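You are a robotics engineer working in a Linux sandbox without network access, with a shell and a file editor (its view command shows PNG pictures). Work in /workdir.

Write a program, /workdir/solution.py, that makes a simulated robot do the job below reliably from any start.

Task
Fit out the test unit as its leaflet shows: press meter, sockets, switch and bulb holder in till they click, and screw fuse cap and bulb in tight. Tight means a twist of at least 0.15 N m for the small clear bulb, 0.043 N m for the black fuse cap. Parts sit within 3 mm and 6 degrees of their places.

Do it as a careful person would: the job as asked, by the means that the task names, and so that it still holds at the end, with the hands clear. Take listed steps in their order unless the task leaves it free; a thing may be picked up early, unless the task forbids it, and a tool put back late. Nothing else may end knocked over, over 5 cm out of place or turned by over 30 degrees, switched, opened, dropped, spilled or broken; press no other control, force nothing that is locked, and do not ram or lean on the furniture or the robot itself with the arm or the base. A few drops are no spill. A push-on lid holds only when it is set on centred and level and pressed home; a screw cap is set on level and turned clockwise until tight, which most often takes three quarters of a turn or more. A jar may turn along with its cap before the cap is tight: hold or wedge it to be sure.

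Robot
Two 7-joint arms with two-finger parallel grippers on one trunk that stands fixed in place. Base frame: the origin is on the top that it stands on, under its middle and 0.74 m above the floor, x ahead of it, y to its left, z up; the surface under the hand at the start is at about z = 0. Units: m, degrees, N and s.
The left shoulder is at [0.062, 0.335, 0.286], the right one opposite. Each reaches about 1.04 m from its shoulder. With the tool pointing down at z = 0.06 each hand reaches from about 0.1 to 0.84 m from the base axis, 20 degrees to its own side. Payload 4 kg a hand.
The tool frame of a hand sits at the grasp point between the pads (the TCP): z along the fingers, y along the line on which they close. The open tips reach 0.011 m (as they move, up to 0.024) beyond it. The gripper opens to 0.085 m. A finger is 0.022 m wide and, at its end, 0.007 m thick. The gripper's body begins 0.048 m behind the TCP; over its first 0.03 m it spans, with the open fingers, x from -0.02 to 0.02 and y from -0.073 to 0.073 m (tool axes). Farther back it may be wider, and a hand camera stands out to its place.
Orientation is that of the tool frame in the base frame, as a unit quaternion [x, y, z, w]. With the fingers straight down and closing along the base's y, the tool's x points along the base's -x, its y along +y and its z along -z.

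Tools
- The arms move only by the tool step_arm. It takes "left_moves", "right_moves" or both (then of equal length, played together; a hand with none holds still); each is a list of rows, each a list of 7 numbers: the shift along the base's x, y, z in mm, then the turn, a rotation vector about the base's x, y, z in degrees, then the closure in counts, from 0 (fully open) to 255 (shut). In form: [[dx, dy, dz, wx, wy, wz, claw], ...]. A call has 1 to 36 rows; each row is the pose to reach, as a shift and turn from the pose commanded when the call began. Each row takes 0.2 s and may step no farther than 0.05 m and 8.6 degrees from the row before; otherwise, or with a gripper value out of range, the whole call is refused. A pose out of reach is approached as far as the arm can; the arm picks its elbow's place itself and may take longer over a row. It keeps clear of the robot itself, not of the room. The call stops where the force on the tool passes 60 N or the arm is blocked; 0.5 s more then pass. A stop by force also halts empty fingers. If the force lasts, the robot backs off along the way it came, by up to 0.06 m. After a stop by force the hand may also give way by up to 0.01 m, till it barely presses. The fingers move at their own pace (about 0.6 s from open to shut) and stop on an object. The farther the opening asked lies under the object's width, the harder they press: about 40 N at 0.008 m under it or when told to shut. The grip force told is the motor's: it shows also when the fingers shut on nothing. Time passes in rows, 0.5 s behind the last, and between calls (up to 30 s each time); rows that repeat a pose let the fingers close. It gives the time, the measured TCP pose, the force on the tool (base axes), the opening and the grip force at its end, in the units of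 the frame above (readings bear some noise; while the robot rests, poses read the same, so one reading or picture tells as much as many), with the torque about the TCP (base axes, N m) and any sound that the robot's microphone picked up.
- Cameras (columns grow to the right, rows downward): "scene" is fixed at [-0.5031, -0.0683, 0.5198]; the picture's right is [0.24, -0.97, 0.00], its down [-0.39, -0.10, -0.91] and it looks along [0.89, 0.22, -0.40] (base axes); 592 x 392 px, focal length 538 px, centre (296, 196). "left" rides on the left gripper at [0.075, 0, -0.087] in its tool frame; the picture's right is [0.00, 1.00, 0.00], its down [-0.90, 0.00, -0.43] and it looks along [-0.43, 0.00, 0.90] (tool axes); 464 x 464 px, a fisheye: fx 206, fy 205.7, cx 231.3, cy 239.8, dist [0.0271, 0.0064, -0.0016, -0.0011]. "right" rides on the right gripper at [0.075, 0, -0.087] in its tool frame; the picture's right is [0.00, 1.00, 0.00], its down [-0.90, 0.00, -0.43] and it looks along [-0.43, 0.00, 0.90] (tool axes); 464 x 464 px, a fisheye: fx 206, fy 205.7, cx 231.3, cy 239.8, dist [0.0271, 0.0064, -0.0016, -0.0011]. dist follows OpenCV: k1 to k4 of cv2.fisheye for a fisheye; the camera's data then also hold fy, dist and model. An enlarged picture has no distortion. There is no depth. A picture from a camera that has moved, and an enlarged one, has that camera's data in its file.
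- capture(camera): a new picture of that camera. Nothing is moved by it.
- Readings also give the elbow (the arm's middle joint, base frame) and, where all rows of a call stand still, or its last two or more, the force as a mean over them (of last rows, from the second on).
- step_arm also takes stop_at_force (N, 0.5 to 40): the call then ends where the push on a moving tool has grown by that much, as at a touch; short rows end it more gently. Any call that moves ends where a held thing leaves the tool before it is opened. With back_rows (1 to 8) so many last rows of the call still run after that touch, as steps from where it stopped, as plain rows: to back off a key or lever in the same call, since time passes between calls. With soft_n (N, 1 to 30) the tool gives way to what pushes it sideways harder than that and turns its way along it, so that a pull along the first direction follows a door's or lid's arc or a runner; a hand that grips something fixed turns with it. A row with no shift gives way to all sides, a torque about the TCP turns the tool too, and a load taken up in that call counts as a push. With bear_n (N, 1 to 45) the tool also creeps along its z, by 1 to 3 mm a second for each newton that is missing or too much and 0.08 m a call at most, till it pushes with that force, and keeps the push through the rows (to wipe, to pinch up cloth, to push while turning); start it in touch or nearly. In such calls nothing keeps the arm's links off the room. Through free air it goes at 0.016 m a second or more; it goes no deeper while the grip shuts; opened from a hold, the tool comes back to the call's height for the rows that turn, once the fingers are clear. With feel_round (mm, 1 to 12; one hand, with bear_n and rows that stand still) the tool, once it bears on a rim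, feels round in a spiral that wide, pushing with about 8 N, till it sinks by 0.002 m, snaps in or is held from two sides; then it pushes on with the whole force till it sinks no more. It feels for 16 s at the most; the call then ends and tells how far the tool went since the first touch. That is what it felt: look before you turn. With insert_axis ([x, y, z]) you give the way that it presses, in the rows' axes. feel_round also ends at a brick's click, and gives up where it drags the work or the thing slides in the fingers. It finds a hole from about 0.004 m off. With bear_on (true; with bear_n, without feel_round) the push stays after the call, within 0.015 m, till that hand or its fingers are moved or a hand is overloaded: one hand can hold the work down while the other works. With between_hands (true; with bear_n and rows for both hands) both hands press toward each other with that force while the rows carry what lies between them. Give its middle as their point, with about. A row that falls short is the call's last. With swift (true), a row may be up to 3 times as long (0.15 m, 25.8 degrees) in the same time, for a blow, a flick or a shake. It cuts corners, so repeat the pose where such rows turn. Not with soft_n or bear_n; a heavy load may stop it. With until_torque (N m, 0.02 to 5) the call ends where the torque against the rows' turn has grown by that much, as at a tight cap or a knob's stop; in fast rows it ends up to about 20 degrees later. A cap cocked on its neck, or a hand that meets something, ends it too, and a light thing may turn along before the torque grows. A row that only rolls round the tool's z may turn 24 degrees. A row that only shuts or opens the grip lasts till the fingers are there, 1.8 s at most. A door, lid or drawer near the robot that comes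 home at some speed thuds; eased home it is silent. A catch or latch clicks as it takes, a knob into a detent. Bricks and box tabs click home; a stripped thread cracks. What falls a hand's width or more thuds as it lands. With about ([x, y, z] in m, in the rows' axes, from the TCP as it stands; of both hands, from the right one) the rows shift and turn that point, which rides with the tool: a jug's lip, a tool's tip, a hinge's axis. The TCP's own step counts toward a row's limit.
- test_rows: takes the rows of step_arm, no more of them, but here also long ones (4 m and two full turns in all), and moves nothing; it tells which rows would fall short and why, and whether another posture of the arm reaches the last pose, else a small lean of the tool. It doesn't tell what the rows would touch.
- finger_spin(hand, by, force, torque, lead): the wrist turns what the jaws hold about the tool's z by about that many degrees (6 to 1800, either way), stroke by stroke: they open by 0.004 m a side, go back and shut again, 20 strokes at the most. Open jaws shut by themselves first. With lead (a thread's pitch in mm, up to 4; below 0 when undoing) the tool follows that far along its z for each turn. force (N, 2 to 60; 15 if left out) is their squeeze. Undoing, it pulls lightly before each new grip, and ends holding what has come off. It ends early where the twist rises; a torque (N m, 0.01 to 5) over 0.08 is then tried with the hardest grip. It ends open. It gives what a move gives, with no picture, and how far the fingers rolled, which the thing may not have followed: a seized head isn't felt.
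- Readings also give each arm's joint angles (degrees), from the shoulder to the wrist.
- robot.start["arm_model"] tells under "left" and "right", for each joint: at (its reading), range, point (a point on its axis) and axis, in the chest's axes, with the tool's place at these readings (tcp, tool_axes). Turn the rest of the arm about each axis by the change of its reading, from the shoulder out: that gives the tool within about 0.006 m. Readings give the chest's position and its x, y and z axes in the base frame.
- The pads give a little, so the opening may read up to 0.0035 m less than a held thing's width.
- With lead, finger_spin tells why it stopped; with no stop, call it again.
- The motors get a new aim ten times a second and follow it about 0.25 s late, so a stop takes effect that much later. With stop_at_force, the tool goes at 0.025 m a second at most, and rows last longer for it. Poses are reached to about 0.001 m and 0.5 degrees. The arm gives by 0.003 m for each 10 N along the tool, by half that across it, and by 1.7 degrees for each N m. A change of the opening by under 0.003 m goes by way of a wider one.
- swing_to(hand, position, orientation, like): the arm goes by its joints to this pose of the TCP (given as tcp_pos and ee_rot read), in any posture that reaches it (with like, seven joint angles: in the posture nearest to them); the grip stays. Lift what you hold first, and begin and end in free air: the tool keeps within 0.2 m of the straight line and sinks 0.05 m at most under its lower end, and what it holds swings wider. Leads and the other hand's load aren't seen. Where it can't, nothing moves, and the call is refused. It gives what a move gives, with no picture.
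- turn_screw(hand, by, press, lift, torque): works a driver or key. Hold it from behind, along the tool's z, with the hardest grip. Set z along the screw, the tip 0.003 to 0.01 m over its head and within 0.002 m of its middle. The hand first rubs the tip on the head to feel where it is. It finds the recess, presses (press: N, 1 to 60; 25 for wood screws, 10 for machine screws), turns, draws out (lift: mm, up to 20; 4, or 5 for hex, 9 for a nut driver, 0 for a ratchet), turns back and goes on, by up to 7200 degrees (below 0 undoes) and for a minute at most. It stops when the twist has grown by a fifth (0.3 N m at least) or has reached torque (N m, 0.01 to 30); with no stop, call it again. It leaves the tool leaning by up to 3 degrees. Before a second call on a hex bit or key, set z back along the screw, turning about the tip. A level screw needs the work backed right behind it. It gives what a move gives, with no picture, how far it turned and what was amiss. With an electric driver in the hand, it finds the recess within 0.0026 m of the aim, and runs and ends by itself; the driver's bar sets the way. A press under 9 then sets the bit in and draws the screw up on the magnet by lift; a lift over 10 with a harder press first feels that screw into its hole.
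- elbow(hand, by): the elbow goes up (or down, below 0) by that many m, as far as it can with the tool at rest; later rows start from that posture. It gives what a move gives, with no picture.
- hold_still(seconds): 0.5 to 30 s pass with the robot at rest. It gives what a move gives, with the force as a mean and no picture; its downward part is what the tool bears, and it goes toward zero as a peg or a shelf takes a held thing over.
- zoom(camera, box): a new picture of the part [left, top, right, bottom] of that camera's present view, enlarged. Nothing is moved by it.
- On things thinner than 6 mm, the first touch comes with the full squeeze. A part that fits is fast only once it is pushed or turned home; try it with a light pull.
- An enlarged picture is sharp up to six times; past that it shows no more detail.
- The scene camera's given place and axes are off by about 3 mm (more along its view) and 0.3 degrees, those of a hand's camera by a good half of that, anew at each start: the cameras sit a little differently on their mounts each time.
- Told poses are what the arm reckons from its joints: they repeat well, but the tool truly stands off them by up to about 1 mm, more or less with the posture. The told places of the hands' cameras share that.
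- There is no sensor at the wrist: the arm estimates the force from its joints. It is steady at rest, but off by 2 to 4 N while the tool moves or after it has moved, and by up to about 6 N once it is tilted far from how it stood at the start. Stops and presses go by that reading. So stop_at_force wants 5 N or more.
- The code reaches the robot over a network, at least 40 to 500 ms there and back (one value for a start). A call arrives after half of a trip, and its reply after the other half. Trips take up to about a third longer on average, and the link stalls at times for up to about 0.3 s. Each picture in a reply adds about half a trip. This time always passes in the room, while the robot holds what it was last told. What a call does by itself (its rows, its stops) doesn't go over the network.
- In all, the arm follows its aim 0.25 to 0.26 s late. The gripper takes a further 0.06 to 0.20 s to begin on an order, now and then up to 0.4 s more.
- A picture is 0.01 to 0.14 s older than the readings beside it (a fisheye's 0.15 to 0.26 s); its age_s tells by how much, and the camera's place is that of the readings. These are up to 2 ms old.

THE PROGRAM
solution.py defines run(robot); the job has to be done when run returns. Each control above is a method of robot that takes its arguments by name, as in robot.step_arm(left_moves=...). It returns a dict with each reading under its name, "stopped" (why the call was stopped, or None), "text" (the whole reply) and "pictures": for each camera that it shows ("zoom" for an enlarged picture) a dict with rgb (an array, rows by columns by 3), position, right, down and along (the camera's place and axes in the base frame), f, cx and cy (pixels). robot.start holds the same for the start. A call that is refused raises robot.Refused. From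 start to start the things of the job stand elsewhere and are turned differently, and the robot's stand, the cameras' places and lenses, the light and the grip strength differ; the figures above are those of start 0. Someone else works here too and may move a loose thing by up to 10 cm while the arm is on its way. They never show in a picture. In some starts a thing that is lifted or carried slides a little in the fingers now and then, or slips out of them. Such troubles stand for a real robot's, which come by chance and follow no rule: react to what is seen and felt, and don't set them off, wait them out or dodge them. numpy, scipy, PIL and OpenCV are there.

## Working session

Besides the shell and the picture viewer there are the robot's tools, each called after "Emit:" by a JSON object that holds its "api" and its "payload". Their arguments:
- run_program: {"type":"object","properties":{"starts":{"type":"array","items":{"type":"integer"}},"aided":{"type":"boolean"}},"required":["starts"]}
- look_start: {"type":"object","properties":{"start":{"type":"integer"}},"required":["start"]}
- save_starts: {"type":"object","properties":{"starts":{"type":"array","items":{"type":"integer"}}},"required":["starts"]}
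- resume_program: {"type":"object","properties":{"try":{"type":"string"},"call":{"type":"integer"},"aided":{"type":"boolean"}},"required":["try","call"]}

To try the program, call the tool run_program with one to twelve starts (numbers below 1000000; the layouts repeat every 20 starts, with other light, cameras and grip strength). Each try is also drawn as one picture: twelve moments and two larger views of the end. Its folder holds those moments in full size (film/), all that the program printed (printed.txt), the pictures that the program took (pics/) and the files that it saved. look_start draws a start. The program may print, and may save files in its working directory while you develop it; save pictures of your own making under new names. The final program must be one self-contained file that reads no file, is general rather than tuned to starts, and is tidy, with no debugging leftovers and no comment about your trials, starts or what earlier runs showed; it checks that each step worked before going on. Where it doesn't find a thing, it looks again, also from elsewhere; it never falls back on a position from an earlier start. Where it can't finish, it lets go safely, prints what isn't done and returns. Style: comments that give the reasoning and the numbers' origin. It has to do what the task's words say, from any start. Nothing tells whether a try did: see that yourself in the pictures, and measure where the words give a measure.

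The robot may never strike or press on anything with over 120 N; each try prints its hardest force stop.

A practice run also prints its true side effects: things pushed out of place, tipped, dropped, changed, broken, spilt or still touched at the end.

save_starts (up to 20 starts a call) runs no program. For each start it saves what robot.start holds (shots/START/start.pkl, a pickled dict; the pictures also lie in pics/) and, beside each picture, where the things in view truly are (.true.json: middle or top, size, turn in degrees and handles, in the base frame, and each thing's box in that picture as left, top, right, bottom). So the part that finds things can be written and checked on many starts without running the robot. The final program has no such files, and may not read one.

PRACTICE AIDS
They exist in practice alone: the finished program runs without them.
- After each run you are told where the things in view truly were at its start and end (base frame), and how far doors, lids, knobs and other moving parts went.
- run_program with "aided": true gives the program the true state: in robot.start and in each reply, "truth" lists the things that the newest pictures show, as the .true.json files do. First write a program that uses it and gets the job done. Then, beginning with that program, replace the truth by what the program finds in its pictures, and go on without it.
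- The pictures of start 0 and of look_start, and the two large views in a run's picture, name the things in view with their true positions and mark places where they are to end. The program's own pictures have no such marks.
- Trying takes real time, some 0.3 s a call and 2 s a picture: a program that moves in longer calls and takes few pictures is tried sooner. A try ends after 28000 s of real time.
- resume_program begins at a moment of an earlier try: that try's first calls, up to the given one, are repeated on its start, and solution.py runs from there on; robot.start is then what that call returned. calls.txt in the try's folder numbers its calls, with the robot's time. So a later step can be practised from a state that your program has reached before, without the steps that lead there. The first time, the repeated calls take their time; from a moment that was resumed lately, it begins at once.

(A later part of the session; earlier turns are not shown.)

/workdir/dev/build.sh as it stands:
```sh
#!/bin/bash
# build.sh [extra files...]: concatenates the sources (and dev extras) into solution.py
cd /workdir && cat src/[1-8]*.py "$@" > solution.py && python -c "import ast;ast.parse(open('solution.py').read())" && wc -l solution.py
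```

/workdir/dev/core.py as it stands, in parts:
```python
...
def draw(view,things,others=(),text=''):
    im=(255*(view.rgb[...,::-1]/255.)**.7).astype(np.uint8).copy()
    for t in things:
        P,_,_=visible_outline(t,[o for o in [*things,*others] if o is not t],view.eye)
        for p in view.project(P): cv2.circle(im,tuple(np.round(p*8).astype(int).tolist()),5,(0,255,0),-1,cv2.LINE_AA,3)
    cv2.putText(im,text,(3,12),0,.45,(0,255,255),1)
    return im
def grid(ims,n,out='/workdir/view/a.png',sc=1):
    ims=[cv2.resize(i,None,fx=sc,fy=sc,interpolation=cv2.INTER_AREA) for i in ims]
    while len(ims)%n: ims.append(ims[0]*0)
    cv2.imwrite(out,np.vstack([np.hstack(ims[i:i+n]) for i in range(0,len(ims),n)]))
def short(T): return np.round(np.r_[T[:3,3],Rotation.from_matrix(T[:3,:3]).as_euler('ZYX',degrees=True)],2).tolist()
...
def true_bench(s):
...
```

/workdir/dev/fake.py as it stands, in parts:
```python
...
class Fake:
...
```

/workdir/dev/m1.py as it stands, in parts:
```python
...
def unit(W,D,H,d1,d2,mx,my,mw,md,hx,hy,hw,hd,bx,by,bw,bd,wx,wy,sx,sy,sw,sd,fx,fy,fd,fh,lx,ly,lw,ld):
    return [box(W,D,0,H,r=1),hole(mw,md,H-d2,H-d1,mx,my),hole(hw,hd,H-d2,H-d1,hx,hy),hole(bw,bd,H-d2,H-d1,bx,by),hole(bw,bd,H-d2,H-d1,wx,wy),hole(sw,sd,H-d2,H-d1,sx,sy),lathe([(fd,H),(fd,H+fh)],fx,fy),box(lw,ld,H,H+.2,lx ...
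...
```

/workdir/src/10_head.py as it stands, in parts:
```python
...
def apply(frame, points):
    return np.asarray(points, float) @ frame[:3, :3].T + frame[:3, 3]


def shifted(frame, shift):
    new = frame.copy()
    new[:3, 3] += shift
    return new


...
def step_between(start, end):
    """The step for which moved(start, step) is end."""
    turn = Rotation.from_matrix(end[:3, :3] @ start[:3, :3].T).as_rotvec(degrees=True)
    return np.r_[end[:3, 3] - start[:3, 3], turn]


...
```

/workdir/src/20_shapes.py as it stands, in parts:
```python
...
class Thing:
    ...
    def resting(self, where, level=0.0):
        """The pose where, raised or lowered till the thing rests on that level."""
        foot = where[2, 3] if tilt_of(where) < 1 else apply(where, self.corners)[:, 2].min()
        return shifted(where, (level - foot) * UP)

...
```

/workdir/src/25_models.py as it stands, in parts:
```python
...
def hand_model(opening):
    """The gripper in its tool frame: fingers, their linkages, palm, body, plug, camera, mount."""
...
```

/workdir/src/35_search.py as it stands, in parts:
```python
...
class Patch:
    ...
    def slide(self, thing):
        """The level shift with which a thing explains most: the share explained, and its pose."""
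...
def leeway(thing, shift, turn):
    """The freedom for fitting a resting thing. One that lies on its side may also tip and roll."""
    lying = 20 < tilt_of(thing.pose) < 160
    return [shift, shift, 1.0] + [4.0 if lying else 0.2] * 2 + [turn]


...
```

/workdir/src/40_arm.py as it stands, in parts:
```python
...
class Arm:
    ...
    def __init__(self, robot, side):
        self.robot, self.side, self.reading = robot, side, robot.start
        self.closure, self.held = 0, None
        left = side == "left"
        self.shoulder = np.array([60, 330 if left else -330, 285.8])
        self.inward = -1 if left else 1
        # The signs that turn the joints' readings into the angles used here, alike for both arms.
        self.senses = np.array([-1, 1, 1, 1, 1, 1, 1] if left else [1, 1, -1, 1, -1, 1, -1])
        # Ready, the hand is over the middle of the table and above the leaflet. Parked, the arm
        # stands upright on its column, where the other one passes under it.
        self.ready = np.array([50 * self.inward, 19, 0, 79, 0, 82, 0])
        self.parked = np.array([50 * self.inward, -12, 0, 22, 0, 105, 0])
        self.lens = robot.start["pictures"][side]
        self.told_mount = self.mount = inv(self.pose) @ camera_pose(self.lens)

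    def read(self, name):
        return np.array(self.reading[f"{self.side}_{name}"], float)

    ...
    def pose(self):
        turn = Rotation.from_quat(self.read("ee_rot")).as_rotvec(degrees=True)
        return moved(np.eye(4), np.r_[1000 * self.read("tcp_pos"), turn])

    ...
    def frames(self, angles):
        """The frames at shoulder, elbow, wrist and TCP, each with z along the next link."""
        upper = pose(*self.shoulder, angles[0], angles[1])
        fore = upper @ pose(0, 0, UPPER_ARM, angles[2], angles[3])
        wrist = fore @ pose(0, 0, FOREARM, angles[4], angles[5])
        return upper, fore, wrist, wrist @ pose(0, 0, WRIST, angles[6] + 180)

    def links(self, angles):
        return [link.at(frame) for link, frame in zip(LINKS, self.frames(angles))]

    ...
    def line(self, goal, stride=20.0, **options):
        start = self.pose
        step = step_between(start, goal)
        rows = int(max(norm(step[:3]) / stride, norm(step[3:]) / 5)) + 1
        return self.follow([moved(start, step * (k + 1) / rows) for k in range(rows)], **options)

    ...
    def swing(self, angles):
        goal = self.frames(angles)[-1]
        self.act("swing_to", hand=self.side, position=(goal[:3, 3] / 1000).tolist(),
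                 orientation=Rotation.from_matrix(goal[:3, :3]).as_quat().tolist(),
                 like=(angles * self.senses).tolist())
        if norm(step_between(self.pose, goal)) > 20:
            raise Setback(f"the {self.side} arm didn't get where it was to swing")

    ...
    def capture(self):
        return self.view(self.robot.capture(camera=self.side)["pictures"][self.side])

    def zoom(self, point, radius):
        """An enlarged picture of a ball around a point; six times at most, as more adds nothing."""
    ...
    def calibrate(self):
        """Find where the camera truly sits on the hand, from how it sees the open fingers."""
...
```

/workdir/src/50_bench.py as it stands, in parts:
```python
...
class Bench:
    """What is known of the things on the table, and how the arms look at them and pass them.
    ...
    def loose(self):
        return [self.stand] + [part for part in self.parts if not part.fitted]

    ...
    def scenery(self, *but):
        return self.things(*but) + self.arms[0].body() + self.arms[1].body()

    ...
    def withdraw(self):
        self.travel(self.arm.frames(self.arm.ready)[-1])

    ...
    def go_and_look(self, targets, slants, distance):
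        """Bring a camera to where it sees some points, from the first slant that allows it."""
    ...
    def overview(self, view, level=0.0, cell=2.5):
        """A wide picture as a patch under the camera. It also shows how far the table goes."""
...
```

```bash
cd /workdir && cat > /tmp/t2.py <<'EOF'
exec(open('/workdir/dev/core.py').read())
def sweep(b,a,q0,q1,other):
    worst=(999,None); low=999
    for f in np.linspace(0,1,21):
        q=q0+(q1-q0)*f; fr=a.frames(q); low=min(low,fr[-1][2,3])
        body=[hand_model(85).at(fr[-1])]+a.links(q)
        for i,x in enumerate(body):
            for t in [b.leaflet,b.wall]+other+([TRUNK] if i!=1 else []):
                g=x.gap([t],150)
                if g<worst[0]: worst=(round(g),i,t.name,round(f,2))
    return worst,round(low)
for s in range(20):
    b=true_bench(s); r,l=b.arms
    par=lambda a:[hand_model(85).at(a.frames(a.parked)[-1])]+a.links(a.parked)
    print(s,short(b.unit.pose)[:4],'L->park',sweep(b,l,l.angles,l.parked,r.body()),'R->ready',sweep(b,r,r.angles,r.ready,par(l)),'R park',sweep(b,r,r.ready,r.parked,par(l))[0],'L ready',sweep(b,l,l.parked,l.ready,par(r))[0])
EOF
python /tmp/t2.py | sed 's/np.float64//g'
```

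```text
0 [326.67, 171.53, 0.0, -135.0] L->park ((62, 0, 'link', (0.8)), 295) R->ready ((64, 0, 'leaflet', (0.9)), 278) R park (30, 2, 'hand', (0.25)) L ready (30, 2, 'hand', (0.75))
1 [291.67, 65.53, 0.0, -135.0] L->park ((150, 0, 'leaflet', (0.0)), 331) R->ready ((35, 0, 'leaflet', (0.0)), 303) R park (30, 2, 'hand', (0.25)) L ready (30, 2, 'hand', (0.75))
2 [360.0, 202.0, 0.0, -90.0] L->park ((36, 0, 'link', (0.8)), 295) R->ready ((57, 2, 'hand', (0.0)), 328) R park (30, 2, 'hand', (0.25)) L ready (30, 2, 'hand', (0.75))
3 [326.67, 171.53, 0.0, -135.0] L->park ((20, 0, 'link', (0.75)), 339) R->ready ((56, 2, 'hand', (0.0)), 330) R park (30, 2, 'hand', (0.25)) L ready (30, 2, 'hand', (0.75))
4 [255.67, 29.53, 0.0, -135.0] L->park ((37, 0, 'link', (0.6)), 266) R->ready ((53, 2, 'hand', (0.5)), 330) R park (30, 2, 'hand', (0.25)) L ready (30, 2, 'hand', (0.75))
5 [360.0, 102.0, 0.0, -90.0] L->park ((26, 0, 'link', (0.8)), 265) R->ready ((53, 2, 'hand', (0.0)), 330) R park (30, 2, 'hand', (0.25)) L ready (30, 2, 'hand', (0.75))
6 [326.67, 100.53, 0.0, -135.0] L->park ((38, 0, 'link', (0.8)), 296) R->ready ((67, 2, 'hand', (0.05)), 309) R park (30, 2, 'hand', (0.25)) L ready (30, 2, 'hand', (0.75))
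7 [291.67, 135.53, 0.0, -135.0] L->park ((76, 0, 'link', (0.8)), 319) R->ready ((66, 0, 'leaflet', (0.0)), 278) R park (30, 2, 'hand', (0.25)) L ready (30, 2, 'hand', (0.75))
8 [360.0, 202.0, 0.0, -90.0] L->park ((38, 0, 'leaflet', (0.2)), 274) R->ready ((69, 2, 'hand', (1.0)), 299) R park (30, 2, 'hand', (0.25)) L ready (30, 2, 'hand', (0.75))
9 [326.67, 100.53, 0.0, -135.0] L->park ((150, 0, 'leaflet', (0.0)), 311) R->ready ((66, 2, 'hand', (0.25)), 293) R park (30, 2, 'hand', (0.25)) L ready (30, 2, 'hand', (0.75))
10 [255.67, 100.53, 0.0, -135.0] L->park ((50, 0, 'link', (0.8)), 314) R->ready ((61, 0, 'leaflet', (0.0)), 296) R park (30, 2, 'hand', (0.25)) L ready (30, 2, 'hand', (0.75))
11 [360.0, 102.0, 0.0, -90.0] L->park ((150, 0, 'leaflet', (0.0)), 330) R->ready ((62, 2, 'hand', (0.45)), 265) R park (30, 2, 'hand', (0.25)) L ready (30, 2, 'hand', (0.75))
12 [326.67, 100.53, 0.0, -135.0] L->park ((74, 0, 'link', (0.75)), 345) R->ready ((61, 0, 'leaflet', (0.0)), 288) R park (30, 2, 'hand', (0.25)) L ready (30, 2, 'hand', (0.75))
13 [361.67, 135.53, 0.0, -135.0] L->park ((25, 0, 'link', (0.75)), 362) R->ready ((61, 2, 'hand', (0.0)), 330) R park (30, 2, 'hand', (0.25)) L ready (30, 2, 'hand', (0.75))
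14 [255.67, 29.53, 0.0, -135.0] L->park ((43, 0, 'link', (0.5)), 300) R->ready ((36, 0, 'leaflet', (0.0)), 276) R park (30, 2, 'hand', (0.25)) L ready (30, 2, 'hand', (0.75))
15 [291.67, 65.53, 0.0, -135.0] L->park ((101, 0, 'link', (0.45)), 318) R->ready ((6, 0, 'wall', (0.0)), 329) R park (30, 2, 'hand', (0.25)) L ready (30, 2, 'hand', (0.75))
16 [326.67, 100.53, 0.0, -135.0] L->park ((108, 0, 'link', (0.65)), 332) R->ready ((49, 0, 'leaflet', (0.0)), 260) R park (30, 2, 'hand', (0.25)) L ready (30, 2, 'hand', (0.75))
17 [255.67, 29.53, 0.0, -135.0] L->park ((95, 0, 'link', (0.55)), 280) R->ready ((17, 0, 'wall', (0.0)), 285) R park (30, 2, 'hand', (0.25)) L ready (30, 2, 'hand', (0.75))
18 [326.67, 171.53, 0.0, -135.0] L->park ((34, 0, 'link', (0.8)), 309) R->ready ((68, 2, 'hand', (0.6)), 318) R park (30, 2, 'hand', (0.25)) L ready (30, 2, 'hand', (0.75))
19 [291.67, 65.53, 0.0, -135.0] L->park ((102, 0, 'link', (0.35)), 367) R->ready ((-5, 0, 'wall', (0.0)), 289) R park (30, 2, 'hand', (0.25)) L ready (30, 2, 'hand', (0.75))
```

```bash
cd /workdir && python - <<'EOF'
s=open('src/40_arm.py').read()
s=s.replace('''        self.inward = -1 if left else 1
''','')
s=s.replace('''np.array([50 * self.inward, 19,''','''np.array([-35 if left else 50, 19,''').replace('''np.array([50 * self.inward, -12,''','''np.array([5 if left else 50, -12,''')
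open('src/40_arm.py','w').write(s)
EOF
python /tmp/t2.py | sed 's/np.float64//g' | cut -d']' -f2- | awk 'NR%2==0'
cat > /tmp/t3.py <<'EOF'
__name__='x'
exec(open('/workdir/dev/fake.py').read())
R=Fake(0); b=Bench(R); r,l=b.arms; l.swing(l.parked); r.swing(r.ready)
view=r.capture(); patch=b.overview(view,PANEL,4.0)
res=sorted([patch.slide(b.unit.at(pose(*view.eye[:2],0,yaw))) for yaw in range(0,360,5)],key=lambda e:-e[0])
for x in res[:5]: print(x[0],short(x[1]))
print(short(R.w.unit.pose))
b.unit.pose=res[0][1]
v=r.zoom(b.unit.middle,b.unit.radius+8)
print([ (short(w),s) for w,s in [fit(b.unit,v,b.scenery(b.unit),leeway(b.unit,8,3),(10,8,4,.8,.5))]])
grid([draw(view,[b.unit]),draw(v,[b.unit])],2)
EOF
python /tmp/t3.py
```

```text
 L->park ((150, 0, 'leaflet', (0.0)), 331) R->ready ((35, 0, 'leaflet', (0.0)), 303) R park (150, 0, 'leaflet', (0.0)) L ready (57, 2, 'hand', (0.95))
 L->park ((150, 0, 'leaflet', (0.0)), 339) R->ready ((64, 0, 'leaflet', (1.0)), 330) R park (64, 0, 'leaflet', (0.0)) L ready (57, 2, 'hand', (0.95))
 L->park ((88, 0, 'wall', (0.2)), 265) R->ready ((150, 0, 'leaflet', (0.0)), 330) R park (150, 0, 'leaflet', (0.0)) L ready (57, 2, 'hand', (0.95))
 L->park ((150, 0, 'leaflet', (0.0)), 319) R->ready ((66, 0, 'leaflet', (0.0)), 278) R park (67, 0, 'leaflet', (0.05)) L ready (57, 2, 'hand', (0.95))
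 L->park ((150, 0, 'leaflet', (0.0)), 311) R->ready ((74, 0, 'leaflet', (0.0)), 293) R park (150, 0, 'leaflet', (0.0)) L ready (57, 2, 'hand', (0.95))
 L->park ((150, 0, 'leaflet', (0.0)), 330) R->ready ((150, 0, 'leaflet', (0.0)), 265) R park (150, 0, 'leaflet', (0.0)) L ready (57, 2, 'hand', (0.95))
 L->park ((150, 0, 'leaflet', (0.0)), 362) R->ready ((150, 0, 'leaflet', (0.0)), 330) R park (150, 0, 'leaflet', (0.0)) L ready (57, 2, 'hand', (0.95))
 L->park ((150, 0, 'leaflet', (0.0)), 318) R->ready ((6, 0, 'wall', (0.0)), 329) R park (150, 0, 'leaflet', (0.0)) L ready (57, 2, 'hand', (0.95))
 L->park ((150, 0, 'leaflet', (0.0)), 280) R->ready ((17, 0, 'wall', (0.0)), 285) R park (140, 1, 'leaflet', (0.8)) L ready (57, 2, 'hand', (0.95))
 L->park ((150, 0, 'leaflet', (0.0)), 367) R->ready ((-5, 0, 'wall', (0.0)), 289) R park (150, 0, 'leaflet', (0.0)) L ready (57, 2, 'hand', (0.95))
0.8415011773868641 [325.23, 170.07, 0.0, -135.0, 0.0, 0.0]
0.7949760245147767 [329.23, 170.07, 0.0, -130.0, 0.0, 0.0]
0.7907669281802376 [329.23, 170.07, 0.0, -140.0, 0.0, 0.0]
0.7188187906582957 [329.23, 166.07, 0.0, -125.0, 0.0, 0.0]
0.7148904022242888 [329.23, 170.07, 0.0, -145.0, 0.0, 0.0]
[326.67, 171.53, 0.0, -135.0, 0.0, 0.0]
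[([326.78, 171.5, 0.52, -134.99, 0.0, 0.05], np.float64(0.9601449275362319))]
```

View /workdir/view/a.png

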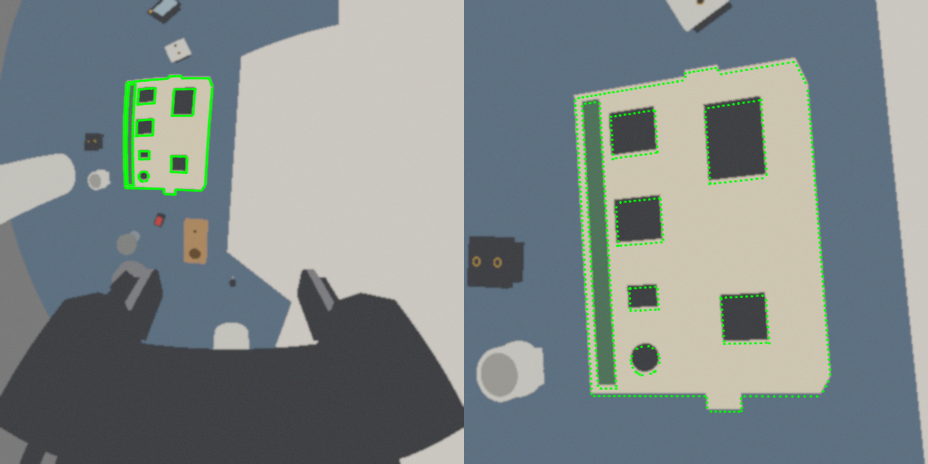

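```bash
cd /workdir && cat > dev/rec.py <<'EOF'


# ---- dev recorder
import pickle as _pk, time as _time, os as _os, json as _json, traceback as _tb
np.set_printoptions(suppress=True, linewidth=200, precision=1)
def _short(T): return None if T is None else np.round(np.r_[T[:3,3],Rotation.from_matrix(T[:3,:3]).as_euler('ZYX',degrees=True)],1).tolist()
class _Rec:
    n=0; t=0; out='log.txt'
    def __init__(s,robot,save=True): s._r=robot; s.start=robot.start; s.Refused=robot.Refused; s._f=open('calls.pkl','wb') if save else None; s._dump(('start',{},robot.start))
    def _dump(s,x):
        if s._f: _pk.dump(x,s._f); s._f.flush()
    def __getattr__(s,name):
        def call(**k):
            _Rec.n+=1
            try: r=getattr(s._r,name)(**k)
            except s.Refused as e: s._dump((name,k,str(e))); _log('  refused',name,e); raise
            s._dump((name,k,r)); _Rec.t=r.get('time_s',_Rec.t)
            if 'left_tcp_pos' in r:
                h=k.get('hand') or ('left' if 'left_moves' in k else 'right')
                extra=[l[:110] for l in r['text'].split('\n') if l and not l.startswith(('time_s','left_','right_','chest'))]
                _log('  .',name,h[0],len(k.get(h+'_moves',[])) or '',{a:b for a,b in k.items() if a not in (h+'_moves','hand','position','orientation','like')} or '',np.array(r[h+'_tcp_pos'])*1000,'F',np.array(r[h+'_wrist_force']),'w',round(r[h+'_gripper_width']*1000,1),r[h+'_gripper_force'],'q',np.round(r[h+'_joint angles']).astype(int),*extra)
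            return r
        return call
def _log(*a): print(_Rec.n,'t%.0f'%_Rec.t,*a,file=open(_Rec.out,'a'))
EOF
cat > dev/e8.py <<'EOF'
_N={'panel meter':'meter','black socket module':'black socket','white socket module':'white socket','red switch module':'switch','black fuse cap':'fuse cap','white bulb holder':'bulb holder','small clear bulb':'bulb','bulb stand':'stand','test unit leaflet':'leaflet'}
def run(robot):
    s=int(_os.getcwd().split('start')[-1]); T={}
    for c in ('scene','right','left'):
        for t in _json.load(open(f'/workdir/shots/{s%20}/pics/000_{c}.true.json'))['things']:
            if t['name'] in _N: T[_N[t['name']]]=t
    if s%20==14: T['bulb holder']=dict(centre=[-.061,-.146,.019],yaw=0,tilt=0)
    robot=_Rec(robot); b=Bench(robot)
    for arm in b.arms: arm.line(shifted(arm.pose, max(0, 350 - arm.pose[2, 3]) * UP))
    right,left=b.arms
    def cal(a):
        try: a.calibrate()
        except Setback as e: _log(e)
        _log('mount',a.side,step_between(a.told_mount,a.mount))
    cal(left); left.swing(left.parked); right.swing(right.ready); cal(right)
    right.capture()
    for t in b.loose():
        d=T[t.name]; c=1000*np.array(d['centre']); t.pose=t.resting(pose(*c,d['yaw'],d['tilt'])@pose(*-t.centre))
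    b.unit.pose=b.stand.pose@pose(-225,-60)
    d=T['leaflet']; c=1000*np.array(d['centre']); b.leaflet.pose=pose(*c[:2],0,d['yaw'])@pose(y=-96)
    rear=apply(inv(b.unit.pose)@b.leaflet.pose,b.leaflet.corners)[:,1].max(); b.wall.pose=b.unit.pose@pose(y=rear)
    right.zoom(b.unit.middle,b.unit.radius+8)
    for t in b.loose(): right.zoom(t.middle,t.radius+20); _log('far',t.name)
    for t in b.parts:
        try:
            ok=b.go_and_look(apply(t.pose,t.corners),(50,35,15),300)
        except Setback as e: _log('SETBACK',e); ok=None
        b.arm.zoom(t.middle,t.radius+20); _log('near',t.name,ok); b.arm.capture()
    b.withdraw()
EOF
dev/build.sh dev/rec.py dev/e8.py
```

```text
1551 solution.py
```

Emit:
{"api": "run_program", "payload": {"starts": [20,25,34,39], "aided": true}}

```text
start 20: the program ran to its end; ended at 42 s after 38 calls; force stops 0; side effects: none; picture: runs/012_start20/film.png
truly, at the start (base frame, m): panel meter middle [0.497, 0.392, 0.015], turned -175.0 degrees; black socket module middle [0.2, 0.288, 0.015], turned -51.0 degrees; white socket module middle [0.45, 0.286, 0.015], turned -108.0 degrees; red switch module middle [0.187, 0.059, 0.013], turned 111.0 degrees; black fuse cap middle [0.206, -0.162, 0.017], turned -82.0 degrees; white bulb holder middle [0.15, 0.22, 0.019], turned -45.0 degrees; small clear bulb middle [0.104, 0.074, 0.037], turned 65.0 degrees; test unit leaflet middle [0.457, -0.015, 0.133], turned -134.0 degrees; bulb stand middle [0.21, -0.03, 0.013], turned -135.0 degrees
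truly, at the end (base frame, m): panel meter middle [0.497, 0.392, 0.015], turned -175.0 degrees; black socket module middle [0.2, 0.288, 0.015], turned -51.0 degrees; white socket module middle [0.45, 0.286, 0.015], turned -108.0 degrees; red switch module middle [0.187, 0.059, 0.013], turned 111.0 degrees; black fuse cap middle [0.206, -0.162, 0.017], turned -82.0 degrees; white bulb holder middle [0.15, 0.22, 0.019], turned -45.0 degrees; small clear bulb middle [0.104, 0.074, 0.037], turned 65.0 degrees; test unit leaflet middle [0.457, -0.015, 0.133], turned -134.0 degrees; bulb stand middle [0.21, -0.03, 0.013], turned -135.0 degrees

start 25: the program ran to its end; ended at 51 s after 38 calls; force stops 0; side effects: none; picture: runs/012_start25/film.png
truly, at the start (base frame, m): panel meter middle [0.409, 0.279, 0.015], turned -118.0 degrees; black socket module middle [0.272, 0.326, 0.015], turned -109.0 degrees; white socket module middle [0.237, 0.26, 0.015], turned -103.0 degrees; red switch module middle [0.456, 0.089, 0.013], turned 140.0 degrees; black fuse cap middle [0.24, 0.077, 0.017], turned -46.0 degrees; white bulb holder middle [0.464, -0.261, 0.019], turned -134.0 degrees; small clear bulb middle [0.406, -0.046, 0.019], turned -99.0 degrees; test unit leaflet middle [0.597, 0.053, 0.133], turned -86.0 degrees; bulb stand middle [0.42, -0.123, 0.013], turned -90.0 degrees
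truly, at the end (base frame, m): panel meter middle [0.409, 0.279, 0.015], turned -118.0 degrees; black socket module middle [0.272, 0.326, 0.015], turned -109.0 degrees; white socket module middle [0.237, 0.26, 0.015], turned -103.0 degrees; red switch module middle [0.456, 0.089, 0.013], turned 140.0 degrees; black fuse cap middle [0.24, 0.077, 0.017], turned -46.0 degrees; white bulb holder middle [0.464, -0.261, 0.019], turned -134.0 degrees; small clear bulb middle [0.406, -0.046, 0.019], turned -99.0 degrees; test unit leaflet middle [0.597, 0.053, 0.133], turned -86.0 degrees; bulb stand middle [0.42, -0.123, 0.013], turned -90.0 degrees

start 34: the program ran to its end; ended at 50 s after 38 calls; force stops 0; side effects: none; picture: runs/012_start34/film.png
truly, at the start (base frame, m): panel meter middle [0.117, 0.076, 0.015], turned 164.0 degrees; black socket module middle [0.415, 0.126, 0.015], turned -85.0 degrees; white socket module middle [0.314, -0.079, 0.015], turned 160.0 degrees; red switch module middle [0.064, -0.052, 0.013], turned -167.0 degrees; black fuse cap middle [0.244, 0.216, 0.017], turned 153.0 degrees; small clear bulb middle [0.13, -0.071, 0.037], turned 148.0 degrees; test unit leaflet middle [0.435, -0.15, 0.133], turned -135.0 degrees; bulb stand middle [0.139, -0.172, 0.013], turned -135.0 degrees
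truly, at the end (base frame, m): panel meter middle [0.117, 0.076, 0.015], turned 164.0 degrees; black socket module middle [0.415, 0.126, 0.015], turned -85.0 degrees; white socket module middle [0.314, -0.079, 0.015], turned 160.0 degrees; red switch module middle [0.064, -0.052, 0.013], turned -167.0 degrees; black fuse cap middle [0.244, 0.216, 0.017], turned 153.0 degrees; white bulb holder middle [-0.061, -0.146, 0.019], turned -75.0 degrees; small clear bulb middle [0.13, -0.071, 0.037], turned 148.0 degrees; test unit leaflet middle [0.435, -0.15, 0.133], turned -135.0 degrees; bulb stand middle [0.139, -0.172, 0.013], turned -135.0 degrees

start 39: the program ran to its end; ended at 46 s after 38 calls; force stops 0; side effects: none; picture: runs/012_start39/film.png
truly, at the start (base frame, m): panel meter middle [0.156, 0.147, 0.015], turned 116.0 degrees; black socket module middle [0.227, 0.289, 0.015], turned 148.0 degrees; white socket module middle [0.474, 0.289, 0.015], turned 62.0 degrees; red switch module middle [0.095, -0.029, 0.013], turned -63.0 degrees; black fuse cap middle [0.128, -0.243, 0.017], turned 128.0 degrees; white bulb holder middle [0.275, -0.083, 0.019], turned 113.0 degrees; small clear bulb middle [0.246, -0.283, 0.037], turned -83.0 degrees; test unit leaflet middle [0.455, -0.121, 0.133], turned -136.0 degrees; bulb stand middle [0.175, -0.136, 0.013], turned -135.0 degrees
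truly, at the end (base frame, m): panel meter middle [0.156, 0.147, 0.015], turned 116.0 degrees; black socket module middle [0.227, 0.289, 0.015], turned 148.0 degrees; white socket module middle [0.474, 0.289, 0.015], turned 62.0 degrees; red switch module middle [0.095, -0.029, 0.013], turned -63.0 degrees; black fuse cap middle [0.128, -0.243, 0.017], turned 128.0 degrees; white bulb holder middle [0.275, -0.083, 0.019], turned 113.0 degrees; small clear bulb middle [0.246, -0.283, 0.037], turned -83.0 degrees; test unit leaflet middle [0.455, -0.121, 0.133], turned -136.0 degrees; bulb stand middle [0.175, -0.136, 0.013], turned -135.0 degrees
```

```bash
cd /workdir && cut -c1-170 runs/012_start34/log.txt; grep -h -E "mount|SETB|None|False|finger" runs/012_*/log.txt; df -h /workdir | tail -1; du -sh runs/012_start34
```

```text
1 t2   . step_arm r 4  [449.5 -91.9 349.9] F [-0.8  0.8  1.3] w 85.3 0.0 q [ 12  23 -30  73  11  87 139] right joints allow a turn about the tool's z of: [340.0, -40.0]
2 t3   . step_arm l 5  [480.3 253.3 350. ] F [-0.5  1.8  0.2] w 85.3 0.0 q [-28  26 -61  79  22  88 149] left joints allow a turn about the tool's z of: [60.0, -350.0]
3 t3 mount left [ 0.4  0.1 -0.2 -0.1  0.1  0. ]
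4 t12   . swing_to l   [306.8 351.2 876.4] F [-1.1  1.2  2.3] w 85.3 0.1 q [ -5 -12   0  22   0 105   0]
5 t20   . swing_to r   [347.8  13.6 330.6] F [-0.1  0.2  0.9] w 85.3 0.1 q [49 19 -2 79  1 82  0]
6 t20 mount right [ 1.8  0.8  2.  -0.1  0.3  0. ]
9 t20 far stand
10 t20 far meter
11 t20 far black socket
12 t20 far white socket
13 t20 far switch
14 t20 far fuse cap
15 t20 far bulb holder
16 t20 far bulb
17 t25   . step_arm r 7  [297.   24.8 134.1] F [-1.1  0.4  0.7] w 85.3 0.0 q [ 52  28  -6 105   3  47   0] right joints allow a turn about the tool's z of: [240.0, -230.0
18 t25 near meter True
20 t28   . step_arm r 9  [222.   60.7 136. ] F [-1.  -0.4  1.2] w 85.3 0.0 q [ 52  29 -21 105  14  48  40] right joints allow a turn about the tool's z of: [270.0, -180.0
21 t28 near black socket True
23 t32   . step_arm r 14  [284.  122.3 136.9] F [-1.1 -0.9  0.6] w 85.3 0.1 q [ 67  36   6  89  -4  55 -40] right joints allow a turn about the tool's z of: [180.0, -270.
24 t32 near white socket True
26 t37   . step_arm r 14  [216.2  81.5 124.3] F [-1.4  0.6  1.1] w 85.3 0.0 q [ 54  32 -21 102  15  48  37] right joints allow a turn about the tool's z of: [270.0, -180.
27 t37 near switch True
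29 t39   . step_arm r 5  [ 84.7  88.4 129.4] F [-1.6  0.5  1.4] w 85.3 0.1 q [ 68  30 -26 106  18  48  37] right joints allow a turn about the tool's z of: [270.0, -180.0
30 t39 near fuse cap True
32 t41   . step_arm r 5  [ 91.6 -12.  133.2] F [-2.4  0.8  2.6] w 85.3 0.0 q [ 64  19 -24 124  12  39  24] right joints allow a turn about the tool's z of: [270.0, -220.0
33 t41 near bulb holder True
35 t46   . step_arm r 17  [ 32.7 107.2 150.1] F [-1.5 -0.2  1.4] w 85.3 0.1 q [ 86  28 -11 101   7  51 -60] right joints allow a turn about the tool's z of: [150.0, -290.
36 t46 near bulb True
38 t50   . step_arm r 13  [348.7  12.4 331.3] F [-2.6 -0.2  2.2] w 85.3 0.0 q [45 19 -7 79  2 82 -2] right joints allow a turn about the tool's z of: [190.0, -230.0]
3 t3 mount left [-3.1 -1.7  3.4 -0.   0.1  0. ]
6 t19 mount right [ 1.5 -0.3  0.2  0.1  0.  -0. ]
3 t2 mount left [ 0.2 -0.2 -0.2  0.1 -0.  -0. ]
6 t19 mount right [-0.3 -0.3  0.6  0.2  0.2 -0. ]
3 t3 mount left [ 0.4  0.1 -0.2 -0.1  0.1  0. ]
6 t20 mount right [ 1.8  0.8  2.  -0.1  0.3  0. ]
3 t2 mount left [ 0.5 -1.  -2.2 -0.1  0.1  0. ]
6 t18 mount right [-0.4  2.8  0.3  0.1 -0.1 -0.1]
/dev/vda        252G  1.8G   80G   3% /
30M	runs/012_start34
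```

Emit:
{"api": "run_program", "payload": {"starts": [21,22,23,24,26,27,28,33,35,36,37,38], "aided": true}}

```text
start 21: the program ran to its end; ended at 49 s after 38 calls; force stops 0; side effects: none; picture: runs/013_start21/film.png
truly, at the start (base frame, m): panel meter middle [0.418, 0.176, 0.015], turned -50.0 degrees; black socket module middle [0.187, 0.228, 0.015], turned -9.0 degrees; white socket module middle [0.368, 0.24, 0.015], turned -18.0 degrees; red switch module middle [0.153, -0.06, 0.013], turned 171.0 degrees; black fuse cap middle [0.339, -0.02, 0.017], turned -57.0 degrees; white bulb holder middle [0.113, 0.007, 0.019], turned -10.0 degrees; small clear bulb middle [0.221, -0.162, 0.037], turned -170.0 degrees; test unit leaflet middle [0.471, -0.114, 0.133], turned -135.0 degrees; bulb stand middle [0.175, -0.136, 0.013], turned -135.0 degrees
truly, at the end (base frame, m): panel meter middle [0.418, 0.176, 0.015], turned -50.0 degrees; black socket module middle [0.187, 0.228, 0.015], turned -9.0 degrees; white socket module middle [0.368, 0.24, 0.015], turned -18.0 degrees; red switch module middle [0.153, -0.06, 0.013], turned 171.0 degrees; black fuse cap middle [0.339, -0.02, 0.017], turned -57.0 degrees; white bulb holder middle [0.113, 0.007, 0.019], turned -10.0 degrees; small clear bulb middle [0.221, -0.162, 0.037], turned -170.0 degrees; test unit leaflet middle [0.471, -0.114, 0.133], turned -135.0 degrees; bulb stand middle [0.175, -0.136, 0.013], turned -135.0 degrees

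start 22: the program ran to its end; ended at 45 s after 38 calls; force stops 0; side effects: none; picture: runs/013_start22/film.png
truly, at the start (base frame, m): panel meter middle [0.364, 0.392, 0.015], turned 126.0 degrees; black socket module middle [0.477, 0.311, 0.015], turned -85.0 degrees; white socket module middle [0.192, 0.144, 0.015], turned 174.0 degrees; red switch module middle [0.351, 0.039, 0.013], turned -52.0 degrees; black fuse cap middle [0.366, -0.08, 0.017], turned 45.0 degrees; white bulb holder middle [0.169, 0.079, 0.019], turned -174.0 degrees; small clear bulb middle [0.293, 0.0, 0.037], turned -173.0 degrees; bulb stand middle [0.42, -0.023, 0.013], turned -90.0 degrees; test unit leaflet middle [0.614, 0.202, 0.133], turned -90.0 degrees
truly, at the end (base frame, m): panel meter middle [0.364, 0.392, 0.015], turned 126.0 degrees; black socket module middle [0.477, 0.311, 0.015], turned -85.0 degrees; white socket module middle [0.192, 0.144, 0.015], turned 174.0 degrees; red switch module middle [0.351, 0.039, 0.013], turned -52.0 degrees; black fuse cap middle [0.366, -0.08, 0.017], turned 45.0 degrees; white bulb holder middle [0.169, 0.079, 0.019], turned -174.0 degrees; small clear bulb middle [0.293, 0.0, 0.037], turned -173.0 degrees; bulb stand middle [0.42, -0.023, 0.013], turned -90.0 degrees; test unit leaflet middle [0.614, 0.202, 0.133], turned -90.0 degrees

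start 23: the program ran to its end; ended at 44 s after 38 calls; force stops 0; side effects: none; picture: runs/013_start23/film.png
truly, at the start (base frame, m): panel meter middle [0.424, 0.505, 0.015], turned -103.0 degrees; black socket module middle [0.511, 0.266, 0.015], turned 56.0 degrees; white socket module middle [0.599, 0.332, 0.015], turned -113.0 degrees; red switch module middle [0.077, 0.07, 0.013], turned 110.0 degrees; black fuse cap middle [0.272, 0.031, 0.017], turned 95.0 degrees; white bulb holder middle [0.097, 0.202, 0.019], turned -85.0 degrees; small clear bulb middle [0.125, 0.125, 0.037], turned -70.0 degrees; test unit leaflet middle [0.506, 0.016, 0.133], turned -134.0 degrees; bulb stand middle [0.21, -0.03, 0.013], turned -135.0 degrees
truly, at the end (base frame, m): panel meter middle [0.424, 0.505, 0.015], turned -103.0 degrees; black socket module middle [0.511, 0.266, 0.015], turned 56.0 degrees; white socket module middle [0.599, 0.332, 0.015], turned -113.0 degrees; red switch module middle [0.077, 0.07, 0.013], turned 110.0 degrees; black fuse cap middle [0.272, 0.031, 0.017], turned 95.0 degrees; white bulb holder middle [0.097, 0.202, 0.019], turned -85.0 degrees; small clear bulb middle [0.125, 0.125, 0.037], turned -70.0 degrees; test unit leaflet middle [0.506, 0.016, 0.133], turned -134.0 degrees; bulb stand middle [0.21, -0.03, 0.013], turned -135.0 degrees

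start 24: the program ran to its end; ended at 56 s after 41 calls; force stops 0; side effects: none; picture: runs/013_start24/film.png
truly, at the start (base frame, m): panel meter middle [0.263, 0.221, 0.015], turned 125.0 degrees; black socket module middle [0.379, 0.346, 0.015], turned 56.0 degrees; white socket module middle [0.383, 0.186, 0.015], turned -157.0 degrees; red switch module middle [0.036, -0.157, 0.013], turned 96.0 degrees; black fuse cap middle [0.149, -0.082, 0.017], turned 125.0 degrees; white bulb holder middle [0.228, -0.126, 0.019], turned -103.0 degrees; small clear bulb middle [0.324, -0.061, 0.037], turned 12.0 degrees; test unit leaflet middle [0.435, -0.15, 0.133], turned -135.0 degrees; bulb stand middle [0.139, -0.172, 0.013], turned -135.0 degrees
truly, at the end (base frame, m): panel meter middle [0.263, 0.221, 0.015], turned 125.0 degrees; black socket module middle [0.379, 0.346, 0.015], turned 56.0 degrees; white socket module middle [0.383, 0.186, 0.015], turned -157.0 degrees; red switch module middle [0.036, -0.157, 0.013], turned 96.0 degrees; black fuse cap middle [0.149, -0.082, 0.017], turned 125.0 degrees; white bulb holder middle [0.228, -0.126, 0.019], turned -103.0 degrees; small clear bulb middle [0.324, -0.061, 0.037], turned 12.0 degrees; test unit leaflet middle [0.435, -0.15, 0.133], turned -135.0 degrees; bulb stand middle [0.139, -0.172, 0.013], turned -135.0 degrees

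start 26: the program ran to its end; ended at 63 s after 40 calls; force stops 0; side effects: none; picture: runs/013_start26/film.png
truly, at the start (base frame, m): panel meter middle [0.394, 0.014, 0.015], turned -118.0 degrees; black socket module middle [0.497, 0.28, 0.015], turned 60.0 degrees; white socket module middle [0.565, 0.197, 0.015], turned -138.0 degrees; red switch module middle [0.287, 0.212, 0.013], turned 90.0 degrees; black fuse cap middle [0.151, -0.046, 0.017], turned -62.0 degrees; white bulb holder middle [0.154, 0.077, 0.019], turned -132.0 degrees; small clear bulb middle [0.216, 0.218, 0.037], turned 44.0 degrees; test unit leaflet middle [0.508, -0.075, 0.133], turned -136.0 degrees; bulb stand middle [0.21, -0.101, 0.013], turned -135.0 degrees
truly, at the end (base frame, m): panel meter middle [0.394, 0.014, 0.015], turned -118.0 degrees; black socket module middle [0.497, 0.28, 0.015], turned 60.0 degrees; white socket module middle [0.565, 0.197, 0.015], turned -138.0 degrees; red switch module middle [0.287, 0.212, 0.013], turned 90.0 degrees; black fuse cap middle [0.151, -0.046, 0.017], turned -62.0 degrees; white bulb holder middle [0.154, 0.077, 0.019], turned -132.0 degrees; small clear bulb middle [0.216, 0.218, 0.037], turned 44.0 degrees; test unit leaflet middle [0.508, -0.075, 0.133], turned -136.0 degrees; bulb stand middle [0.21, -0.101, 0.013], turned -135.0 degrees

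start 27: the program ran to its end; ended at 45 s after 38 calls; force stops 0; side effects: none; picture: runs/013_start27/film.png
truly, at the start (base frame, m): panel meter middle [0.365, 0.388, 0.015], turned 100.0 degrees; black socket module middle [0.251, 0.253, 0.015], turned -27.0 degrees; white socket module middle [0.529, 0.404, 0.015], turned 172.0 degrees; red switch module middle [0.082, -0.027, 0.013], turned -166.0 degrees; black fuse cap middle [0.157, 0.069, 0.017], turned 138.0 degrees; white bulb holder middle [0.217, 0.024, 0.019], turned 161.0 degrees; small clear bulb middle [0.11, 0.135, 0.037], turned -137.0 degrees; test unit leaflet middle [0.466, 0.003, 0.133], turned -140.0 degrees; bulb stand middle [0.175, -0.066, 0.013], turned -135.0 degrees
truly, at the end (base frame, m): panel meter middle [0.365, 0.388, 0.015], turned 100.0 degrees; black socket module middle [0.251, 0.253, 0.015], turned -27.0 degrees; white socket module middle [0.529, 0.404, 0.015], turned 172.0 degrees; red switch module middle [0.082, -0.027, 0.013], turned -166.0 degrees; black fuse cap middle [0.157, 0.069, 0.017], turned 138.0 degrees; white bulb holder middle [0.217, 0.024, 0.019], turned 161.0 degrees; small clear bulb middle [0.11, 0.135, 0.037], turned -137.0 degrees; test unit leaflet middle [0.466, 0.003, 0.133], turned -140.0 degrees; bulb stand middle [0.175, -0.066, 0.013], turned -135.0 degrees

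start 28: the program ran to its end; ended at 65 s after 39 calls; force stops 0; side effects: none; picture: runs/013_start28/film.png
truly, at the start (base frame, m): panel meter middle [0.381, 0.441, 0.015], turned 171.0 degrees; black socket module middle [0.266, 0.276, 0.015], turned -2.0 degrees; white socket module middle [0.171, 0.242, 0.015], turned -57.0 degrees; red switch module middle [0.525, -0.087, 0.013], turned 80.0 degrees; black fuse cap middle [0.354, -0.003, 0.017], turned 111.0 degrees; white bulb holder middle [0.209, 0.022, 0.019], turned 5.0 degrees; small clear bulb middle [0.321, 0.071, 0.037], turned 163.0 degrees; bulb stand middle [0.42, -0.023, 0.013], turned -90.0 degrees; test unit leaflet middle [0.573, 0.209, 0.133], turned -92.0 degrees
truly, at the end (base frame, m): panel meter middle [0.381, 0.441, 0.015], turned 171.0 degrees; black socket module middle [0.266, 0.276, 0.015], turned -2.0 degrees; white socket module middle [0.171, 0.242, 0.015], turned -57.0 degrees; red switch module middle [0.525, -0.087, 0.013], turned 80.0 degrees; black fuse cap middle [0.354, -0.003, 0.017], turned 111.0 degrees; white bulb holder middle [0.209, 0.022, 0.019], turned 5.0 degrees; small clear bulb middle [0.321, 0.071, 0.037], turned 163.0 degrees; bulb stand middle [0.42, -0.023, 0.013], turned -90.0 degrees; test unit leaflet middle [0.573, 0.209, 0.133], turned -92.0 degrees

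start 33: the program ran to its end; ended at 42 s after 38 calls; force stops 0; side effects: none; picture: runs/013_start33/film.png
truly, at the start (base frame, m): panel meter middle [0.249, 0.239, 0.015], turned -23.0 degrees; black socket module middle [0.72, 0.259, 0.015], turned 151.0 degrees; white socket module middle [0.487, 0.303, 0.015], turned 100.0 degrees; red switch module middle [0.18, 0.093, 0.013], turned 35.0 degrees; black fuse cap middle [0.226, 0.049, 0.017], turned -119.0 degrees; white bulb holder middle [0.165, 0.163, 0.019], turned -117.0 degrees; small clear bulb middle [0.344, -0.012, 0.037], turned 168.0 degrees; test unit leaflet middle [0.537, -0.03, 0.133], turned -134.0 degrees; bulb stand middle [0.245, -0.066, 0.013], turned -135.0 degrees
truly, at the end (base frame, m): panel meter middle [0.249, 0.239, 0.015], turned -23.0 degrees; black socket module middle [0.72, 0.259, 0.015], turned 151.0 degrees; white socket module middle [0.487, 0.303, 0.015], turned 100.0 degrees; red switch module middle [0.18, 0.093, 0.013], turned 35.0 degrees; black fuse cap middle [0.226, 0.049, 0.017], turned -119.0 degrees; white bulb holder middle [0.165, 0.163, 0.019], turned -117.0 degrees; small clear bulb middle [0.344, -0.012, 0.037], turned 168.0 degrees; test unit leaflet middle [0.537, -0.03, 0.133], turned -134.0 degrees; bulb stand middle [0.245, -0.066, 0.013], turned -135.0 degrees

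start 35: the program ran to its end; ended at 51 s after 38 calls; force stops 0; side effects: none; picture: runs/013_start35/film.png
truly, at the start (base frame, m): panel meter middle [0.539, 0.172, 0.015], turned 26.0 degrees; black socket module middle [0.26, 0.303, 0.015], turned 12.0 degrees; white socket module middle [0.317, -0.056, 0.015], turned 74.0 degrees; red switch module middle [0.186, -0.295, 0.013], turned 11.0 degrees; black fuse cap middle [0.243, -0.091, 0.017], turned 147.0 degrees; white bulb holder middle [0.122, 0.082, 0.019], turned -45.0 degrees; small clear bulb middle [0.078, -0.106, 0.037], turned 99.0 degrees; test unit leaflet middle [0.465, -0.106, 0.133], turned -136.0 degrees; bulb stand middle [0.175, -0.136, 0.013], turned -135.0 degrees
truly, at the end (base frame, m): panel meter middle [0.539, 0.172, 0.015], turned 26.0 degrees; black socket module middle [0.26, 0.303, 0.015], turned 12.0 degrees; white socket module middle [0.317, -0.056, 0.015], turned 74.0 degrees; red switch module middle [0.186, -0.295, 0.013], turned 11.0 degrees; black fuse cap middle [0.243, -0.091, 0.017], turned 147.0 degrees; white bulb holder middle [0.122, 0.082, 0.019], turned -45.0 degrees; small clear bulb middle [0.078, -0.106, 0.037], turned 99.0 degrees; test unit leaflet middle [0.465, -0.106, 0.133], turned -136.0 degrees; bulb stand middle [0.175, -0.136, 0.013], turned -135.0 degrees

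start 36: the program ran to its end; ended at 48 s after 38 calls; force stops 0; side effects: none; picture: runs/013_start36/film.png
truly, at the start (base frame, m): panel meter middle [0.491, 0.274, 0.015], turned -150.0 degrees; black socket module middle [0.59, 0.336, 0.015], turned -33.0 degrees; white socket module middle [0.278, 0.243, 0.015], turned 64.0 degrees; red switch module middle [0.11, 0.165, 0.013], turned 152.0 degrees; black fuse cap middle [0.085, -0.069, 0.017], turned -69.0 degrees; white bulb holder middle [0.216, 0.193, 0.019], turned -13.0 degrees; small clear bulb middle [0.157, -0.002, 0.037], turned 40.0 degrees; test unit leaflet middle [0.562, -0.007, 0.133], turned -132.0 degrees; bulb stand middle [0.21, -0.101, 0.013], turned -135.0 degrees
truly, at the end (base frame, m): panel meter middle [0.491, 0.274, 0.015], turned -150.0 degrees; black socket module middle [0.59, 0.336, 0.015], turned -33.0 degrees; white socket module middle [0.278, 0.243, 0.015], turned 64.0 degrees; red switch module middle [0.11, 0.165, 0.013], turned 152.0 degrees; black fuse cap middle [0.085, -0.069, 0.017], turned -69.0 degrees; white bulb holder middle [0.216, 0.193, 0.019], turned -13.0 degrees; small clear bulb middle [0.157, -0.002, 0.037], turned 40.0 degrees; test unit leaflet middle [0.562, -0.007, 0.133], turned -132.0 degrees; bulb stand middle [0.21, -0.101, 0.013], turned -135.0 degrees

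start 37: the program ran to its end; ended at 52 s after 38 calls; force stops 0; side effects: none; picture: runs/013_start37/film.png
truly, at the start (base frame, m): panel meter middle [0.286, -0.107, 0.015], turned 51.0 degrees; black socket module middle [0.416, 0.201, 0.015], turned 80.0 degrees; white socket module middle [0.353, 0.318, 0.015], turned 60.0 degrees; red switch module middle [0.408, 0.058, 0.013], turned -136.0 degrees; black fuse cap middle [0.108, 0.047, 0.017], turned -9.0 degrees; white bulb holder middle [0.282, 0.203, 0.019], turned -41.0 degrees; small clear bulb middle [0.187, -0.206, 0.037], turned -139.0 degrees; test unit leaflet middle [0.435, -0.15, 0.133], turned -135.0 degrees
truly, at the end (base frame, m): panel meter middle [0.286, -0.107, 0.015], turned 51.0 degrees; black socket module middle [0.416, 0.201, 0.015], turned 80.0 degrees; white socket module middle [0.353, 0.318, 0.015], turned 60.0 degrees; red switch module middle [0.408, 0.058, 0.013], turned -136.0 degrees; black fuse cap middle [0.108, 0.047, 0.017], turned -9.0 degrees; white bulb holder middle [0.282, 0.203, 0.019], turned -41.0 degrees; small clear bulb middle [0.187, -0.206, 0.037], turned -139.0 degrees; test unit leaflet middle [0.435, -0.15, 0.133], turned -135.0 degrees; bulb stand middle [0.139, -0.172, 0.013], turned -135.0 degrees

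start 38: the program ran to its end; ended at 49 s after 39 calls; force stops 0; side effects: none; picture: runs/013_start38/film.png
truly, at the start (base frame, m): panel meter middle [0.476, 0.443, 0.015], turned 113.0 degrees; black socket module middle [0.407, 0.363, 0.015], turned -140.0 degrees; white socket module middle [0.301, 0.322, 0.015], turned -51.0 degrees; red switch module middle [0.045, 0.097, 0.013], turned -98.0 degrees; black fuse cap middle [0.202, 0.227, 0.017], turned 85.0 degrees; white bulb holder middle [0.109, 0.126, 0.019], turned -172.0 degrees; small clear bulb middle [0.379, 0.079, 0.037], turned -30.0 degrees; test unit leaflet middle [0.501, 0.003, 0.133], turned -135.0 degrees; bulb stand middle [0.21, -0.03, 0.013], turned -135.0 degrees
truly, at the end (base frame, m): panel meter middle [0.476, 0.443, 0.015], turned 113.0 degrees; black socket module middle [0.407, 0.363, 0.015], turned -140.0 degrees; white socket module middle [0.301, 0.322, 0.015], turned -51.0 degrees; red switch module middle [0.045, 0.097, 0.013], turned -98.0 degrees; black fuse cap middle [0.202, 0.227, 0.017], turned 85.0 degrees; white bulb holder middle [0.109, 0.126, 0.019], turned -172.0 degrees; small clear bulb middle [0.379, 0.079, 0.037], turned -30.0 degrees; test unit leaflet middle [0.501, 0.003, 0.133], turned -135.0 degrees; bulb stand middle [0.21, -0.03, 0.013], turned -135.0 degrees
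```

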